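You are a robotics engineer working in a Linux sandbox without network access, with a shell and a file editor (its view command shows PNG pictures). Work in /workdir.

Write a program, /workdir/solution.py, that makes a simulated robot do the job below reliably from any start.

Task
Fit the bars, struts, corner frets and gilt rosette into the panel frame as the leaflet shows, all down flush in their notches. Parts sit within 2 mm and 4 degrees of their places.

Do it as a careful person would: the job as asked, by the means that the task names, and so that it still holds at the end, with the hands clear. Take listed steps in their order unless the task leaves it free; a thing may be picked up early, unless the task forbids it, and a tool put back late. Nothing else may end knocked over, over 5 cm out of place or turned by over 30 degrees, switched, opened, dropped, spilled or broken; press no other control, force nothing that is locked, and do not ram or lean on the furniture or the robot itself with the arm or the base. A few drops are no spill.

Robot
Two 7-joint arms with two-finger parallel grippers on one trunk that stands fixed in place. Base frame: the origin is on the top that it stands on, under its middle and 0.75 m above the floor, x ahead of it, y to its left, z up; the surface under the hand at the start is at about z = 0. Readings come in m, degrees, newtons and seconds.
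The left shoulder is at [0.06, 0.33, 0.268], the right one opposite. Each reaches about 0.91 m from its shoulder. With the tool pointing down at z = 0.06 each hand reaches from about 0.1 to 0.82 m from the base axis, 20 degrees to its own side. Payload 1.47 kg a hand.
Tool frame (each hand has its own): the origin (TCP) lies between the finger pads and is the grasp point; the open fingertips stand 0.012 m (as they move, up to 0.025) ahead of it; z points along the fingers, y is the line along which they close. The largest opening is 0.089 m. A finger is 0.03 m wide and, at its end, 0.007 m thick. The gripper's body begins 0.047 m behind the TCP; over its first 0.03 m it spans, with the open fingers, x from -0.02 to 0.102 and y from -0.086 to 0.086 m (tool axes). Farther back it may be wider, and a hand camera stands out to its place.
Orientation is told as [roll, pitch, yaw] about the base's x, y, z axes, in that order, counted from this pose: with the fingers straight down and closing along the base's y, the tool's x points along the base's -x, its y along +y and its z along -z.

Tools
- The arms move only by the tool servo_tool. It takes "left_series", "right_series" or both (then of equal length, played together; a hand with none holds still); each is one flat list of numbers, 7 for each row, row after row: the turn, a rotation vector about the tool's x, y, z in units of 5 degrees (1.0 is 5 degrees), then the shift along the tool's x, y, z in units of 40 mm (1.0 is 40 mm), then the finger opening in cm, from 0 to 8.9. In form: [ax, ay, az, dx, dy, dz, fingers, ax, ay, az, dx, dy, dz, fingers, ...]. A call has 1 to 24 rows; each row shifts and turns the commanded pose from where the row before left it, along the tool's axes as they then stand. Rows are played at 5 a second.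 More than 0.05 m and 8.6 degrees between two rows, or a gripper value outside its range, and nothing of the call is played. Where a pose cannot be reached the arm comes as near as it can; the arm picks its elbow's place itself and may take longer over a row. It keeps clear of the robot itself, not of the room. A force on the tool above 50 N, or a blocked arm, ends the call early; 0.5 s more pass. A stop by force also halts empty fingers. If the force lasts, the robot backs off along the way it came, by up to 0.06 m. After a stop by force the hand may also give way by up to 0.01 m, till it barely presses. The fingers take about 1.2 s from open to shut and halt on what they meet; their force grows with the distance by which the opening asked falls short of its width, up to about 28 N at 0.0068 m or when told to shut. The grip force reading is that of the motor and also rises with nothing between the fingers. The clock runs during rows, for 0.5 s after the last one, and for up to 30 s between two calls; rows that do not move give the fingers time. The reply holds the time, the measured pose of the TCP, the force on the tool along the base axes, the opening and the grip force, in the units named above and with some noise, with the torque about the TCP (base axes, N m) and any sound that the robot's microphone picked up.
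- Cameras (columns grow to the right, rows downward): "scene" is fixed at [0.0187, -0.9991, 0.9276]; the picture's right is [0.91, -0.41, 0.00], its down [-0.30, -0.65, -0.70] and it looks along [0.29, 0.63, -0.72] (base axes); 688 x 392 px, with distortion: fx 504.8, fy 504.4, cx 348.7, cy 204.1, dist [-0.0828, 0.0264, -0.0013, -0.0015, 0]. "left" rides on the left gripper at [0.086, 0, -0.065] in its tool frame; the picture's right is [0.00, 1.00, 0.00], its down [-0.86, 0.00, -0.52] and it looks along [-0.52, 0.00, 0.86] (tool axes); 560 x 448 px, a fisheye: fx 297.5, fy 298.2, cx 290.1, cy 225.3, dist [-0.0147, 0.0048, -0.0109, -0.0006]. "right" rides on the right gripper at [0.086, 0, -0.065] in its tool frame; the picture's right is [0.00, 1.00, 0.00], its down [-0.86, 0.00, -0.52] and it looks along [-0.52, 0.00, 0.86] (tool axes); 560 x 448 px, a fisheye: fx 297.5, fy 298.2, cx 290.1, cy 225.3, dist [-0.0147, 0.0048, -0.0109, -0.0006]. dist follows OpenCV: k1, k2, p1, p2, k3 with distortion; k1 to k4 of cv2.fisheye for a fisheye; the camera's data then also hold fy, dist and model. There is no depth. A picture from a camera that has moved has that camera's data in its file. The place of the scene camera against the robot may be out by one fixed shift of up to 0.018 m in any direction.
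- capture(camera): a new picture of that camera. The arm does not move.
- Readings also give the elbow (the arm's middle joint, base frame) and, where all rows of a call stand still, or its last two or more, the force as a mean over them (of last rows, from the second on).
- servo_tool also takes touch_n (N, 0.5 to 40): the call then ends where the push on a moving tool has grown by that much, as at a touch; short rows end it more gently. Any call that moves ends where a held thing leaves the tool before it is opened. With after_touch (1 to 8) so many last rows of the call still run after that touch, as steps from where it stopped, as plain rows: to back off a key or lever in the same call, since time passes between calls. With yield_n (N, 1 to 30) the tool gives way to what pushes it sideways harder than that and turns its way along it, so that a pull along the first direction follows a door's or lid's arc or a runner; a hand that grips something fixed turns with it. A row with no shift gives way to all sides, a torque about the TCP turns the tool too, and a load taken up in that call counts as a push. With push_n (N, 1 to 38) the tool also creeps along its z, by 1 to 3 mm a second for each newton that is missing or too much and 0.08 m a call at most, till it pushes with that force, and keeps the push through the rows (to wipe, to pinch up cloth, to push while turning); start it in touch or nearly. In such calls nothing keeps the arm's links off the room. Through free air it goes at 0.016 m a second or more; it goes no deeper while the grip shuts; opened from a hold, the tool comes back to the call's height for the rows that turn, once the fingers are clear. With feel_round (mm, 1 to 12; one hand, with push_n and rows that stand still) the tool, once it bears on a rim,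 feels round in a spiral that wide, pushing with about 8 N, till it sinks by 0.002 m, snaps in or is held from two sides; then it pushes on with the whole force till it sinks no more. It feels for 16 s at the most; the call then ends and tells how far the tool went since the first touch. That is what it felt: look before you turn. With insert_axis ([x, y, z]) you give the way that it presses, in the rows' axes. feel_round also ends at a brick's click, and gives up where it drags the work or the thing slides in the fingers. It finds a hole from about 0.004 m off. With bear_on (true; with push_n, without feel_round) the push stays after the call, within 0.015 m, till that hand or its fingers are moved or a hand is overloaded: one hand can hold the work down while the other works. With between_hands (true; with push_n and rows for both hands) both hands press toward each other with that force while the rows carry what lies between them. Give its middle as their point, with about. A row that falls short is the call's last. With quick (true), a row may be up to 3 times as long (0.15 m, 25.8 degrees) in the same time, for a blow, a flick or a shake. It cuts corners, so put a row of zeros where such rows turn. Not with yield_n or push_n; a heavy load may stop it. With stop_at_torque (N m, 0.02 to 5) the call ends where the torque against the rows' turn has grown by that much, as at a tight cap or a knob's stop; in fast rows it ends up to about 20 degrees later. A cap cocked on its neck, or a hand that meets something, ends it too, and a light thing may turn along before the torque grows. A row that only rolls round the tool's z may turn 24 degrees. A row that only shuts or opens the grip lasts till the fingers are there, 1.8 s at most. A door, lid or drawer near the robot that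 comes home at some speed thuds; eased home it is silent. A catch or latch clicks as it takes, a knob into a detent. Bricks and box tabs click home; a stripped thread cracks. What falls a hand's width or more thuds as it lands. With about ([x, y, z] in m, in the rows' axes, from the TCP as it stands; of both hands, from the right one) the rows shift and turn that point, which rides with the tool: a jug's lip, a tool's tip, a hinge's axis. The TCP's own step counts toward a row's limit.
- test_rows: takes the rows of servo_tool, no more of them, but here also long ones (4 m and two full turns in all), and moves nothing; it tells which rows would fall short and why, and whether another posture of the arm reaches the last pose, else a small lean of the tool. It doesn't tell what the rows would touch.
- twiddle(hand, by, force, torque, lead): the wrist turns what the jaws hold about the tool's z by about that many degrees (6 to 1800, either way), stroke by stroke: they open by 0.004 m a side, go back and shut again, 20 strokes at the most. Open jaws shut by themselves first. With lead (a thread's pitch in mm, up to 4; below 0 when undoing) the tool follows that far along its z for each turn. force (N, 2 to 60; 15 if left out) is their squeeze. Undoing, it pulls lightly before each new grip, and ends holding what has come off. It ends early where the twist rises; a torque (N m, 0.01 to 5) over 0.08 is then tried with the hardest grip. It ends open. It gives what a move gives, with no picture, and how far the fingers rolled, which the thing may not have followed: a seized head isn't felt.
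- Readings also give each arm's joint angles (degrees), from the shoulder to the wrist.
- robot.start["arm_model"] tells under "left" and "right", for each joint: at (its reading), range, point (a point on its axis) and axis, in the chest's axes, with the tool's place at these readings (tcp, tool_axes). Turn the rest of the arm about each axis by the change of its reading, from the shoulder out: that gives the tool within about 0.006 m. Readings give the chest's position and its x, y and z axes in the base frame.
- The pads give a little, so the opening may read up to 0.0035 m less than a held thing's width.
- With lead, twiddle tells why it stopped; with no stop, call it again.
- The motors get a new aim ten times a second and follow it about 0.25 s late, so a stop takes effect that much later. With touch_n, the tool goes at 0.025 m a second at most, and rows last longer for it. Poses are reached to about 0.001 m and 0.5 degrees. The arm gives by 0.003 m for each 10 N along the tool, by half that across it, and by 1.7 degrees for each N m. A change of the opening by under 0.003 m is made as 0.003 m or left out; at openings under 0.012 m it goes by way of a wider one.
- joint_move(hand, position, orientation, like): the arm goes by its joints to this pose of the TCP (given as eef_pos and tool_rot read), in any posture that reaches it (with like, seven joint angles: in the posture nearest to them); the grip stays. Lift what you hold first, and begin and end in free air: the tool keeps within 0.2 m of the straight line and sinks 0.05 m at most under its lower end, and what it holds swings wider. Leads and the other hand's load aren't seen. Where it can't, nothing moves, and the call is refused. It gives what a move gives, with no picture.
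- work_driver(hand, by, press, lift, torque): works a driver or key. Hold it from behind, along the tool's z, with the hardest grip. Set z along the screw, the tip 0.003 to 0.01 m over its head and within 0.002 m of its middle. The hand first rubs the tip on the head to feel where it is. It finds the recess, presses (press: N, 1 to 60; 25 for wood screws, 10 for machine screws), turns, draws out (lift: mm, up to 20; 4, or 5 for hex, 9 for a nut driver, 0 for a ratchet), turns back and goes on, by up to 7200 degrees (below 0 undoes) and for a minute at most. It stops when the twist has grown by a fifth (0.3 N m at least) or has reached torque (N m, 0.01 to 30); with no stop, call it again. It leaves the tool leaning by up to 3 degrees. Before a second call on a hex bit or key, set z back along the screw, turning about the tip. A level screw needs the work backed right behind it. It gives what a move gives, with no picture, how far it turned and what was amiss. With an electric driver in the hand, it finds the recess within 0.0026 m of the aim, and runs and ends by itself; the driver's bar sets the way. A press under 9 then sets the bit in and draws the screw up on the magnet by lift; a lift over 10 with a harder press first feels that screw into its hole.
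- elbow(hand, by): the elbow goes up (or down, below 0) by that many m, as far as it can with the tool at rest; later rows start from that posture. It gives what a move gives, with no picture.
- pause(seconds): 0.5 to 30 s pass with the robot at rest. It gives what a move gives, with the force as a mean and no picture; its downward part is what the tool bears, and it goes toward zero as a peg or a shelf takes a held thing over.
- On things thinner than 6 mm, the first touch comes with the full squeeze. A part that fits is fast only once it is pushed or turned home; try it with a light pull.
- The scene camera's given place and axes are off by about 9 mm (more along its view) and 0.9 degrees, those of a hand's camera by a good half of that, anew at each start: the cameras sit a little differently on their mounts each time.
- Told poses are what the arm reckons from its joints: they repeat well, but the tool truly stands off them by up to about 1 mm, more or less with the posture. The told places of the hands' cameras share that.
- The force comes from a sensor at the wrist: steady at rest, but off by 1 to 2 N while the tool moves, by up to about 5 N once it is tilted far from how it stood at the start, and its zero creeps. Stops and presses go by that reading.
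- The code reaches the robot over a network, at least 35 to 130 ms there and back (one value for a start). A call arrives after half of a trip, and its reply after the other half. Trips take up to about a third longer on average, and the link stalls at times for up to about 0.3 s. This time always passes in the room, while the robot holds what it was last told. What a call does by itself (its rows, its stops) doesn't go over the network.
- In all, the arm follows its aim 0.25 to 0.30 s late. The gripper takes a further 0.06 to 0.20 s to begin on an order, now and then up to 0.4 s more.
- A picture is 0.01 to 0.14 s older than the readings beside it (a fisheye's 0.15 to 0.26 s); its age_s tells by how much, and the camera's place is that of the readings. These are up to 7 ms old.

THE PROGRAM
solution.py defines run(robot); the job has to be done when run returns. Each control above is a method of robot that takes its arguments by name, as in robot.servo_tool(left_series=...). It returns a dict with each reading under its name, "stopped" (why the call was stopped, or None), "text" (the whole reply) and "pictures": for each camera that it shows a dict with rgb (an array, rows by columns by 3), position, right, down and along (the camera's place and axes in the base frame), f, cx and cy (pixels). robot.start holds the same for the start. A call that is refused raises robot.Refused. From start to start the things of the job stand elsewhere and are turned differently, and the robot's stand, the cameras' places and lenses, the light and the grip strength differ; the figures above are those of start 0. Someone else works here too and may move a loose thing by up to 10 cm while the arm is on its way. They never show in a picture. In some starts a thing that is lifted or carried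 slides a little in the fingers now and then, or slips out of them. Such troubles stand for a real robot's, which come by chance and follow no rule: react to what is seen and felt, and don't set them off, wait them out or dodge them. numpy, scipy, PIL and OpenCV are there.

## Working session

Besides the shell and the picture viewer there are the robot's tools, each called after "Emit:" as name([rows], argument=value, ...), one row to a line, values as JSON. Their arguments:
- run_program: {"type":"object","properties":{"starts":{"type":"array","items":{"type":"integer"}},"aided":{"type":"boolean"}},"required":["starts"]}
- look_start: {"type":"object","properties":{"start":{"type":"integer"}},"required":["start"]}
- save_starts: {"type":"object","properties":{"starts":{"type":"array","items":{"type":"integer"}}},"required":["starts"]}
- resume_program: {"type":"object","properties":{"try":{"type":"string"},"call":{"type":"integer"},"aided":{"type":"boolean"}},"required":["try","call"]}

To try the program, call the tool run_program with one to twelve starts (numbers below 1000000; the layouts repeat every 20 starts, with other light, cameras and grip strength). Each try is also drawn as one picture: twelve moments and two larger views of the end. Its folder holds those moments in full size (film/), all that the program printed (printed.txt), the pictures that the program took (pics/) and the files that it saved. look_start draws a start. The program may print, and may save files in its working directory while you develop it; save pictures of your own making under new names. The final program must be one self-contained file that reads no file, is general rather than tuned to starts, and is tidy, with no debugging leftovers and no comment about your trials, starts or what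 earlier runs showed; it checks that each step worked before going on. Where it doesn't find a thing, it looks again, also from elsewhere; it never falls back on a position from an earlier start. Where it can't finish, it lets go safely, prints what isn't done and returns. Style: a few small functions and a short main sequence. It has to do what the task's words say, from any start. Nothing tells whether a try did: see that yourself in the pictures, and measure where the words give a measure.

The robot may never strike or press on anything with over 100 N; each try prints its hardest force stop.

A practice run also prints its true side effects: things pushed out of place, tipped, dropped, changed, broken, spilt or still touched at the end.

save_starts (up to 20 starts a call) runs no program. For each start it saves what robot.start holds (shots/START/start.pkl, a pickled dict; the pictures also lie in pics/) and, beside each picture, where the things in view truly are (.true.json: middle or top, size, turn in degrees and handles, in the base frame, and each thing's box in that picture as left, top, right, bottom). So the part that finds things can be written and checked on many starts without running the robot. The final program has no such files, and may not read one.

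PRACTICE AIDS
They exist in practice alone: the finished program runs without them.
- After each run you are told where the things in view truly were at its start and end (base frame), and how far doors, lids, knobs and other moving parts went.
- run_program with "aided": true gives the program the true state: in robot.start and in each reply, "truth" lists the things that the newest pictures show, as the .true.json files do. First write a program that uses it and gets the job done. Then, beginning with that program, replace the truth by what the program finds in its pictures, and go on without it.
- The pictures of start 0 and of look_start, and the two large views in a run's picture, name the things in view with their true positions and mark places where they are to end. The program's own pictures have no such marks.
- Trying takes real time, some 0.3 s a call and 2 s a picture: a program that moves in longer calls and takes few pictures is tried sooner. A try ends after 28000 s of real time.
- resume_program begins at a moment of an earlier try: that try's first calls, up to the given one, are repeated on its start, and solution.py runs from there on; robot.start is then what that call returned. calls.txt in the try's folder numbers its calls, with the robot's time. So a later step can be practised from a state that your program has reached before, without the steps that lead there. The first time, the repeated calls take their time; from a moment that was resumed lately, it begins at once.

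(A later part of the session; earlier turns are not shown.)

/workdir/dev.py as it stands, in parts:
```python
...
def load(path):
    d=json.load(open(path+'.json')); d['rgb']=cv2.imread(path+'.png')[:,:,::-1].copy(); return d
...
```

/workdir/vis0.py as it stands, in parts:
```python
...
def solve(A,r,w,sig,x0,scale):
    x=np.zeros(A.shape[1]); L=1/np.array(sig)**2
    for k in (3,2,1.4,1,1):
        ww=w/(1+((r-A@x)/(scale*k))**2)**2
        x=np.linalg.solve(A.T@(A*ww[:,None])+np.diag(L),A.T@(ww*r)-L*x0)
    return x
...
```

View /workdir/v/a.png

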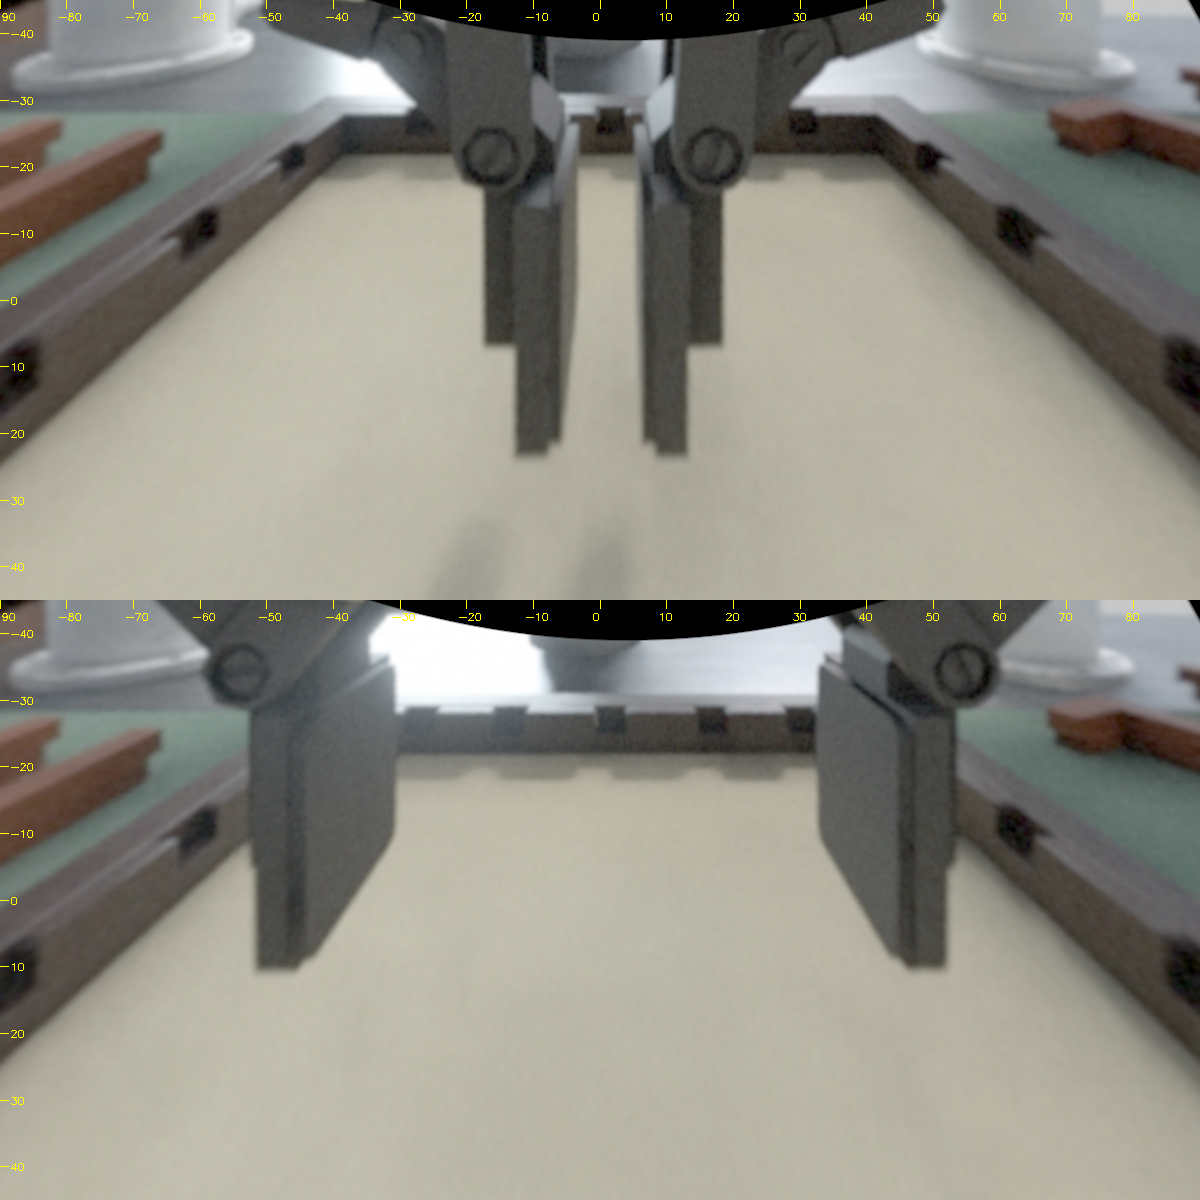

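View /workdir/v/b.png

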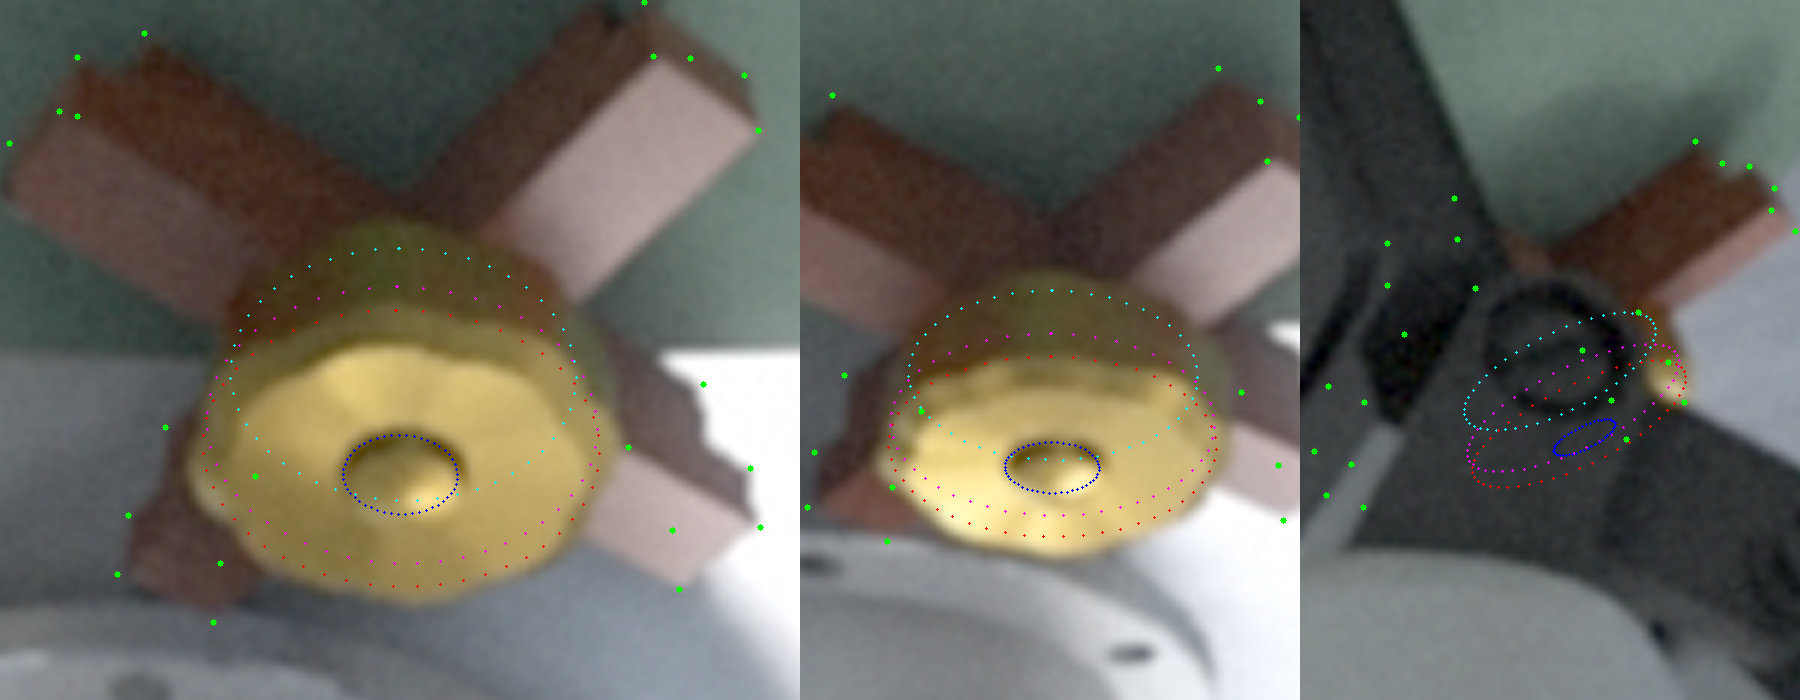

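```bash
cd /workdir; mkdir -p src; cat > src/a_geom.py <<'E'
"""Fit bars, struts, corner frets and rosette into the lattice panel frame.

The hand cameras are calibrated on the frame. Parts are found by their outlines and measured by
their edges, then picked up, let into their notches by feel and checked, in the leaflet's order.
Poses are 4 x 4 matrices, lengths are metres; only the drawings of the parts are in millimetres.
"""
import cv2
import numpy as np
from numpy.linalg import inv, norm
from scipy.spatial.transform import Rotation

MM, DEG = 0.001, np.pi / 180
UP = np.array([0.0, 0.0, 1.0])
DOWN = np.diag([-1.0, 1.0, -1.0, 1.0])


class Setback(Exception):
    """A step did not work out; the caller looks again and tries anew."""


# ---------------------------------------------------------------- poses

def pose(place=(0, 0, 0), turn=(0, 0, 0)):
    T = np.eye(4)
    T[:3, :3], T[:3, 3] = Rotation.from_rotvec(turn).as_matrix(), place
    return T


def spin(degrees):
    return pose(turn=UP * degrees * DEG)


def rotvec(T):
    return Rotation.from_matrix(T[..., :3, :3]).as_rotvec()


def apply(T, points):
    """Points moved by a pose, or by each pose of a stack."""
    return points @ np.swapaxes(T[..., :3, :3], -1, -2) + T[..., None, :3, 3]


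def nudge(T, step):
    """T shifted by step[:3] and turned about its own origin by step[3:], both in base axes."""
    T = pose(turn=step[3:]) @ T + 0.0 if False else T.copy()
    T[:3, :3] = Rotation.from_rotvec(step[3:]).as_matrix() @ T[:3, :3]
    T[:3, 3] += step[:3]
    return T


def raised(T, height):
    return pose(UP * height) @ T


def gap_between(A, B):
    """Distance and angle between two poses."""
    return norm(A[:3, 3] - B[:3, 3]), norm(rotvec(inv(A) @ B))


def shortest_turn(a, b):
    """Rotation vector that lays unit vector a onto unit vector b."""
    axis = np.cross(a, b)
    return axis / (norm(axis) + 1e-12) * np.arctan2(norm(axis), a @ b)


def wrapped(angle):
    return (angle + np.pi) % (2 * np.pi) - np.pi


# ---------------------------------------------------------------- shapes

def as_boxes(rows):
    """Rows (x0, x1, y0, y1, z0, z1) in mm as an array [box, low or high, axis]."""
    return np.array(rows, float).reshape(-1, 3, 2).transpose(0, 2, 1) * MM


def distance(boxes, points):
    """Signed distance of points from a union of boxes."""
    best = np.full(points.shape[:-1], np.inf)
    for low, high in boxes:
        out = np.maximum(low - points, points - high)
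        best = np.minimum(best, norm(np.maximum(out, 0), axis=-1) + np.minimum(out.max(-1), 0))
    return best


def lattice(*axes):
    return np.stack(np.meshgrid(*axes, indexing="ij"), -1).reshape(-1, len(axes)).astype(float)


def spread(low, high, step):
    count = max(1, round((high - low) / step))
    return low + (np.arange(count) + 0.5) / count * (high - low)


def convex_edges(boxes, step):
    """Samples of the outer edges of a union of boxes: [sample, (point, along, outward), axis]."""
    found = []
    for low, high in boxes:
        for a in range(3):
            along = np.eye(3)[a]
            quadrants = lattice(*[[0] if k == a else [-1, 1] for k in range(3)])
            points = lattice(*[spread(low[k] + MM, high[k] - MM, step) if k == a else [low[k], high[k]]
                               for k in range(3)])
            filled = distance(boxes, points[:, None] + 1e-5 * quadrants) < 0
            found += [(p, along, -quadrants[f][0]) for p, f in zip(points, filled) if f.sum() == 1]
    return np.array(found)


def rail(upper, lower):
    """A stick 12 wide and 18 high along x, from the spans of its upper and its lower half."""
    return [(a, b, -6, 6, 0, 9) for a, b in upper] + [(a, b, -6, 6, -9, 0) for a, b in lower]


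def notched(end, notches, width=12.8):
    marks = [-end] + [at + side * width / 2 for at in notches for side in (-1, 1)] + [end]
    return list(zip(marks[::2], marks[1::2]))


def quarters(rows, count):
    """The boxes together with their copies turned by quarter turns about z."""
    if count == 0:
        return []
    return rows + quarters([(-y1, -y0, x0, x1, z0, z1) for x0, x1, y0, y1, z0, z1 in rows], count - 1)


class Shape:
    """A thing made of boxes, with its origin at the middle height of the finished lattice."""

    def __init__(self, name, rows, rounded=(), grips=(), places=(), symmetry=1):
        self.name = name
        self.boxes = as_boxes(list(rows) + list(rounded))
        edges = convex_edges(as_boxes(rows), 2.5 * MM)
        self.edges = edges[distance(as_boxes(rounded), edges[:, 0]) > 2 * MM]
        self.grips = grips
        self.places = [spin(turn) @ pose((x * MM, y * MM, 0)) for x, y, turn in places]
        self.twins = [spin(360 / symmetry * k) for k in range(symmetry)]


def frame_shape():
    side = [(116, 128.2, -128.2, 128.2, -13, 9), (110, 116, -116, 116, -13, 0)]
    side += [(110, 116, a, b, 0, 9) for a, b in notched(116, (-79, -42, 0, 42, 79), 13.2)]
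    shape = Shape("frame", quarters(side, 4), rounded=[(-128.2, 128.2, -128.2, 128.2, -13, -9)])
    foot = np.array([(((110 * MM, y, -9 * MM)), (0, 1, 0), (-1, 0, 1)) for y in spread(-107 * MM, 107 * MM, 2 * MM)])
    shape.edges = np.concatenate([shape.edges] + [foot @ spin(90 * k)[:3, :3].T for k in range(4)])
    return shape


FRAME = frame_shape()
FRAME_HEIGHT = 0.025
BOARD = as_boxes([(-165, 165, -390, 390, -25, -13)])
E
cat > src/b_view.py <<'E'


# ---------------------------------------------------------------- pictures

def sample(image, pixels):
    flat = pixels.reshape(len(pixels), -1, 2).astype(np.float32)
    values = cv2.remap(image, flat[..., 0], flat[..., 1], cv2.INTER_LINEAR)
    return values.reshape(pixels.shape[:-1] + image.shape[2:])


def hidden(boxes, T, eye, points):
    """Which points a thing at pose T hides from the eye."""
    start = apply(inv(T), eye[None])
    ray = (apply(inv(T), points) - start)[:, None] + 1e-12
    enter, leave = (boxes[:, 0] - start) / ray, (boxes[:, 1] - start) / ray
    near, far = np.minimum(enter, leave).max(-1), np.maximum(enter, leave).min(-1)
    return ((near < far) & (near < 1) & (far > 0)).any(-1)


def fingertip(opening):
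    """How far the fingertips stand ahead of the TCP."""
    return np.interp(opening, np.array([0, 12, 30, 45, 65, 89]) * MM, [24.3, 25, 24.8, 23.4, 20, 12.3]) * MM


def gripper_outline(opening):
    """Boxes in the tool frame that cover what the hand camera sees of its own gripper."""
    inner, tip = opening / 2 / MM - 0.8, fingertip(opening) / MM
    rows = [(-16, 16, inner, inner + 9, -30, tip + 1), (-16, 16, inner, inner + 14, -30, tip - 15),
            (-17, 18, inner, inner + 21, -60, tip - 39), (-17, 18, inner, 80, -60, tip - 50)]
    rows += [(x0, x1, -y1, -y0, z0, z1) for x0, x1, y0, y1, z0, z1 in rows]
    return as_boxes(rows + [(-30, 30, -70, 70, -60, -41)])


class View:
    """One picture of a hand camera, with the pose T that the camera truly had."""

    def __init__(self, picture, tool, opening, mount):
        self.lens, self.tool, self.opening = picture, tool, opening
        self.image = picture["rgb"].astype(np.float32)
        axes = Rotation.from_matrix(np.array([picture[k] for k in ("right", "down", "along")]).T)
        self.told = pose(picture["position"], axes.as_rotvec())
        self.mount(mount)

    def mount(self, offset):
        """Take on the camera's offset from its told pose, and mask the gripper and the lens rim."""
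        self.T = self.told @ pose(offset[:3], offset[3:])
        self.clear = np.zeros(self.image.shape[:2], np.float32)
        cv2.circle(self.clear, (round(self.lens["cx"]), round(self.lens["cy"])), round(self.lens["f"] * 0.98), 1, -1)
        self.clear[self.outline(gripper_outline(self.opening), self.tool)] = 0

    def pixel(self, points):
        lens = self.lens
        q = (points - self.T[:3, 3]) @ self.T[:3, :3]
        radius = np.hypot(q[..., 0], q[..., 1]) + 1e-12
        angle = np.minimum(np.arctan2(radius, q[..., 2]), 1.3)
        scale = angle * np.polyval([*lens["dist"][::-1], 1], angle ** 2) / radius
        return np.stack([lens["f"] * scale * q[..., 0] + lens["cx"], lens["fy"] * scale * q[..., 1] + lens["cy"]], -1)

    def outline(self, boxes, T):
        """The pixels that boxes at pose T cover."""
        mask = np.zeros(self.image.shape[:2], np.uint8)
        for low, high in boxes:
            long = np.argmax(high - low)
            cuts = np.linspace(low[long], high[long], 2 + int((high - low)[long] / 0.02))
            for piece in zip(cuts, cuts[1:]):
                corners = lattice(*[piece if k == long else (low[k], high[k]) for k in range(3)])
                hull = cv2.convexHull((self.pixel(apply(T, corners)) * 16).astype(np.int32))
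                cv2.fillConvexPoly(mask, hull, 1, shift=4)
        return mask > 0

    def flat(self, image, corner, size, step):
        """The picture as a map [x, y] of the level plane through corner."""
        cells = lattice(np.arange(size[0]), np.arange(size[1]), [0]).reshape(*size, 3)
        return sample(image, self.pixel(corner + cells * step))


# ---------------------------------------------------------------- fitting edges

def measure(view, shape, T, reach, others=()):
    """Seek the shape's visible edges within reach pixels of where pose T puts them.

    Gives the edge points, the pixels that each moves across its edge per metre of shift,
    the offsets found in pixels, and how distinct each find is (0 to 1).
    """
    points = apply(T, shape.edges[:, 0])
    along, outward = shape.edges[:, 1] @ T[:3, :3].T, shape.edges[:, 2] @ T[:3, :3].T
    seen = np.nonzero(sample(view.clear, view.pixel(points)) > 0.99)[0]
    for other, at in [(shape, T), *others]:
        seen = seen[~hidden(other.boxes, at, view.T[:3, 3], points[seen] + 0.2 * MM * outward[seen])]
    if not len(seen):
        return np.zeros((0, 3)), np.zeros((0, 3)), np.zeros(0), np.zeros(0)
    points, pixels = points[seen], view.pixel(points[seen])
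    slope = np.stack([(view.pixel(points + 1e-5 * axis) - pixels) / 1e-5 for axis in np.eye(3)], -1)
    tangent = np.einsum("nij,nj->ni", slope, along[seen])
    tangent /= norm(tangent, axis=1, keepdims=True)
    normal = tangent[:, ::-1] * [1, -1]
    steps = np.arange(-reach - 1.5, reach + 1.6, 0.5)
    strip = normal[:, None, None] * steps[:, None, None] + tangent[:, None, None] * np.arange(-2, 3)[:, None]
    profile = sample(view.image, pixels[:, None, None] + strip).mean(2)
    change = norm(profile[:, 4:] - profile[:, :-4], axis=-1)
    before, here, after, steps = change[:, :-2], change[:, 1:-1], change[:, 2:], steps[3:-3]
    merit = (here >= before) * (here > after) * np.sqrt(here) * np.exp(-0.7 * (steps / reach) ** 2)
    best = np.arange(len(merit)), merit.argmax(1)
    before, here, after = before[best], here[best], after[best]
    offset = steps[best[1]] + 0.25 * np.clip((before - after) / np.minimum(before - 2 * here + after, -1e-6), -1, 1)
    weight = (merit[best] > 0) * here ** 2 / (here ** 2 + 15 ** 2)
    return points, np.einsum("ni,nij->nj", normal, slope), offset, weight


def levers(points, slope, centre):
    """Pixels of edge movement per shift and per turn about centre."""
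    return np.c_[slope, np.cross(points - centre, slope)]


def robust_step(A, offset, weight, so_far, sigma, reach):
    """Least squares that sheds outliers and keeps so_far + step within about sigma of zero."""
    step, stiffness = np.zeros(A.shape[1]), 1 / np.square(sigma)
    for slack in (1.0, 0.7, 0.5, 0.33, 0.33):
        w = 0.3 * weight / (1 + ((offset - A @ step) / (slack * reach)) ** 2) ** 2
        step = np.linalg.solve(A.T @ (A * w[:, None]) + np.diag(stiffness), A.T @ (w * offset) - stiffness * so_far)
    return step


def fit(views, shape, T, sigma, reaches, others=(), axes=np.eye(3)):
    """Refine pose T on the edges in the views; sigma is its freedom along and about the axes."""
    basis, total, start = np.kron(np.eye(2), axes), np.zeros(6), T
    for reach in reaches:
        points, slope, offset, weight = map(np.concatenate, zip(*[measure(v, shape, T, reach, others) for v in views]))
        total += robust_step(levers(points, slope, T[:3, 3]) @ basis, offset, weight, total, sigma, reach)
        T = nudge(start, basis @ total)
    return T


def support(views, shape, T, others=()):
    """The share of the visible edges that the pictures show where pose T puts them, and their number."""
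    _, _, offset, weight = map(np.concatenate, zip(*[measure(v, shape, T, 2.5, others) for v in views]))
    return np.sum(weight * np.exp(-0.5 * offset ** 2)) / max(len(weight), 1), len(weight)


def fit_mount(views, frame, mount, reaches):
    """Refine the camera's offset and the frame's pose together; each view may stray a little."""
    sigma = [0.008] * 3 + [0.01] * 3 + [0.02, 0.02, 3e-4, 1e-4, 1e-4, 0.1] + ([4e-4] * 3 + [1e-3] * 3) * len(views)
    total, start = np.r_[mount, np.zeros(len(sigma) - 6)], frame
    for reach in reaches:
        blocks = []
        for k, view in enumerate(views, 2):
            view.mount(total[:6])
            view.T = nudge(view.T, total[6 * k:6 * k + 6])
            points, slope, offset, weight = measure(view, FRAME, frame, reach)
            A = np.zeros((len(points), len(total)))
            A[:, 6 * k:6 * k + 6] = by_camera = -levers(points, slope, view.T[:3, 3])
            A[:, :6] = by_camera @ np.kron(np.eye(2), view.T[:3, :3])
            A[:, 6:12] = levers(points, slope, frame[:3, 3])
            blocks.append((A, offset, weight))
        total += robust_step(*map(np.concatenate, zip(*blocks)), total, sigma, reach)
        frame = nudge(start, total[6:12])
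    return frame, total[:6]


def spot_frame(view):
    """Rough pose of the frame, a pale square in a dark rim, or None."""
    step, size = 3 * MM, (261, 261)
    corner = np.r_[view.T[:2, 3] - 0.39, 0.02]
    shade = np.log(view.flat(view.image.mean(2), corner, size, step) + 8)
    clear = view.flat(view.clear, corner, size, step)
    cells = lattice(np.arange(-60, 61), np.arange(-60, 61), [0]) * step
    best = 0.7, None
    for turn in range(-45, 45, 3):
        sides = []
        for side in range(4):
            x, y = apply(spin(-turn - 90 * side), cells).T[:2].reshape(2, 121, 121)
            bands = [((abs(x - at) < 0.007) & (abs(y) < 0.1)).astype(np.float32) for at in (0.095, 0.119)]
            pale, dark = [cv2.filter2D(shade * clear, -1, b) / (cv2.filter2D(clear, -1, b) + 3) for b in bands]
            sides.append(pale - dark)
        contrast = np.min(sides, 0)
        cell = np.unravel_index(contrast.argmax(), size)
        if contrast[cell] > best[0]:
            best = contrast[cell], pose([*(corner[:2] + np.array(cell) * step), FRAME_HEIGHT]) @ spin(turn)
    return best[1]
E
cat > src/d_hand.py <<'E'


# ---------------------------------------------------------------- hands

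WIDE = 0.089


def tool_pose(place, yaw, pitch=0):
    """The tool pointing down; a pitch above 0 makes its camera look more steeply down."""
    return pose(place) @ spin(yaw) @ pose(turn=(0, pitch * DEG, 0)) @ DOWN


def lean_and_yaw(T):
    """Split the tool's orientation into a yaw and a lean (a level rotation vector) after it."""
    lean = shortest_turn(-UP, T[:3, 2])
    upright = pose(turn=-lean) @ T @ DOWN
    return lean, np.arctan2(upright[1, 0], upright[0, 0])


class Hand:
    """One arm with its gripper and camera."""

    def __init__(self, robot, name):
        self.robot, self.name, self.reading = robot, name, robot.start
        self.side = 1 if name == "left" else -1
        self.shoulder = np.array(robot.start["arm_model"][name]["point"][1]) + robot.start["chest position"]
        self.opening, self.mount = WIDE, np.zeros(6)

    def read(self, what):
        return np.array(self.reading[f"{self.name}_{what}"])

    @property
    def tool(self):
        turn = Rotation.from_euler("xyz", self.read("tool_rot"), degrees=True)
        return pose(self.read("eef_pos"), turn.as_rotvec()) @ DOWN

    def twist(self, T):
        """About how far the wrist is turned from the middle of its range with the tool at T."""
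        away = T[:2, 3] - self.shoulder[:2]
        return wrapped(lean_and_yaw(T)[1] - np.arctan2(away[1], away[0]) - np.pi)

    def way(self, start, goal, pace, unwind):
        """Poses from start to goal, pace metres apart at most."""
        (lean0, yaw0), (lean1, yaw1) = lean_and_yaw(start), lean_and_yaw(goal)
        turn = wrapped(yaw1 - yaw0)
        if unwind:
            needed = self.twist(goal) - self.side * self.read("joint angles")[6] * DEG
            turn += 2 * np.pi * round((needed - turn) / (2 * np.pi))
        shift = goal[:3, 3] - start[:3, 3]
        count = int(np.ceil(max(norm(shift) / pace, (abs(turn) + norm(lean1 - lean0)) / (8 * DEG), 1)))
        return [pose(start[:3, 3] + shift * k, lean0 + (lean1 - lean0) * k) @ pose(turn=UP * (yaw0 + turn * k)) @ DOWN
                for k in np.arange(1, count + 1) / count]

    def play(self, poses, **options):
        """Send the tool through the poses; tells whether a touch or a fault stopped it."""
        for first in range(0, len(poses), 24):
            batch, rows = poses[first:first + 24], []
            for before, after in zip([self.tool] + batch, batch):
                step = inv(before) @ after
                rows += [*(rotvec(step) / (5 * DEG)), *(step[:3, 3] / 0.04), self.opening * 100]
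            self.reading = self.robot.servo_tool(**{f"{self.name}_series": [float(x) for x in rows]}, **options)
            if self.reading["stopped"]:
                return True
        return False

    def move(self, goal, pace=0.04, unwind=False):
        """Go through free air; with unwind the wrist takes the way round that keeps it in its range."""
        stopped = self.play(self.way(self.tool, goal, pace, unwind) + [goal])
        shift, turn = gap_between(self.tool, goal)
        if stopped or shift > 4 * MM or turn > 3 * DEG:
            raise Setback(f"the {self.name} hand fell short of its goal")

    def look(self):
        picture = self.robot.capture(camera=self.name)["pictures"][self.name]
        return View(picture, self.tool, float(self.read("finger_gap")), self.mount)

    def park(self):
        self.move(tool_pose((0.36, 0.4 * self.side, 0.27), 180 + 90 * self.side), unwind=True)
E
cat > src/exp1.py <<'E'


def find_frame(hand):
    for y in (0, 0.2, -0.2):
        hand.move(tool_pose((0.4, y, 0.28), 180 + 90 * hand.side, 28), unwind=True)
        view = hand.look()
        frame = spot_frame(view)
        if frame is not None:
            return frame, view
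    raise Setback("no frame in sight")


def calibrate(hand):
    frame, view = find_frame(hand)
    views = [view]
    frame, hand.mount = fit_mount(views, frame, hand.mount, (12, 8, 5, 3))
    for yaw, height, pitch in ((-90, .16, 20), (0, .12, 5), (90, .1, 5), (45, .05, 0), (-45, .05, 0), (-90, .08, 0)):
        hand.move(frame @ spin(180 + hand.side * yaw) @ tool_pose((0.035, 0, height), 0, pitch), unwind=True)
        views.append(hand.look())
        frame, hand.mount = fit_mount(views, frame, hand.mount, (24, 16, 10, 6, 3))
    frame, hand.mount = fit_mount(views, frame, hand.mount, (3, 2, 2, 1.5))
    print(hand.name, 'mount', hand.mount[:3]*1e3, hand.mount[3:]/DEG, 'frame', frame[:3, 3]*1e3, rotvec(frame)[2]/DEG, [round(support([v], FRAME, frame)[0],2) for v in views])
    return frame, views


def run(robot):
    import pickle
    np.set_printoptions(precision=2, suppress=True, linewidth=170)
    left, right = Hand(robot, "left"), Hand(robot, "right")
    out = {}
    right.park()
    for hand in (left, right):
        frame, cal = calibrate(hand)
        views = []
        s = hand.side
        hand.move(raised(hand.tool, 0.06))
        for x, y, z, yaw, pitch in ((0, .2, .17, 180 - 90 * s, 10), (0, .2, .17, 180, 15), (0.03, .3, .17, 180, 10), (-.04, .3, .17, 180 + 50 * s, 15), (0, .25, .17, 180 + 90 * s, 10), (0.05, .27, .17, 180 + 135 * s, 15)):
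            hand.move(frame @ tool_pose((x, y * s, z), yaw, pitch), unwind=True)
            views.append(hand.look())
            print(hand.read('joint angles'), hand.read('elbow'), (inv(hand.tool) @ views[-1].told)[:3, 3] * 1e3)
        hand.park()
        out[hand.name] = dict(frame=frame, mount=hand.mount, cal=[(v.lens, v.tool, v.opening) for v in cal], views=[(v.lens, v.tool, v.opening) for v in views])
    pickle.dump(out, open('survey.pkl', 'wb'))
E
sed -i 's/    T = pose(turn=step\[3:\]) @ T + 0.0 if False else T.copy()/    T = T.copy()/' src/a_geom.py
cat src/a_geom.py src/b_view.py src/d_hand.py src/exp1.py > solution.py
cat > t5.py <<'E'
from solution import *
import pickle,time
np.set_printoptions(precision=2, suppress=True, linewidth=170)
class R: pass
for s in (1,3,4,10,11,14):
    r=R(); r.start=pickle.load(open(f'shots/{s}/start.pkl','rb')); h=Hand(r,'left')
    t=time.time(); v=View(r.start['pictures']['left'],h.tool,0.089,np.zeros(6)); F=spot_frame(v)
    F2,m=fit_mount([v],F,np.zeros(6),(12,8,5,3))
    print(s,F[:3,3],rotvec(F)/DEG,F2[:3,3]*1e3,m[:3]*1e3,support([v],FRAME,F2),time.time()-t)
E
python3 t5.py
```

```text
1 [0.39 0.02 0.03] [0. 0. 0.] [388.14  21.79  25.01] [-0.08 -4.78  8.64] (np.float64(0.6688769359087421), 1514) 1.4037015438079834
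3 [ 0.34 -0.13  0.03] [0. 0. 3.] [ 335.55 -132.39   24.99] [ 0.38  3.93 -5.85] (np.float64(0.5091906406258401), 890) 1.31998610496521
4 [ 0.4  -0.03  0.03] [0. 0. 0.] [392.07 -27.98  25.  ] [ 0.36  1.74 -0.18] (np.float64(0.6760180892474851), 1438) 1.3496968746185303
10 [ 0.39 -0.02  0.03] [0. 0. 0.] [389.77 -23.93  24.99] [ 0.17  2.44 -2.89] (np.float64(0.6732130574855192), 1508) 1.3749911785125732
11 [0.4  0.02 0.03] [0. 0. 0.] [393.22  23.    25.  ] [ 0.23 -0.01  1.88] (np.float64(0.6212321996793597), 1406) 1.3249866962432861
14 [ 0.39 -0.03  0.03] [0. 0. 0.] [385.7  -28.6   25.02] [ 0.03 -4.87 10.46] (np.float64(0.3068042322904358), 1508) 1.3458702564239502
```

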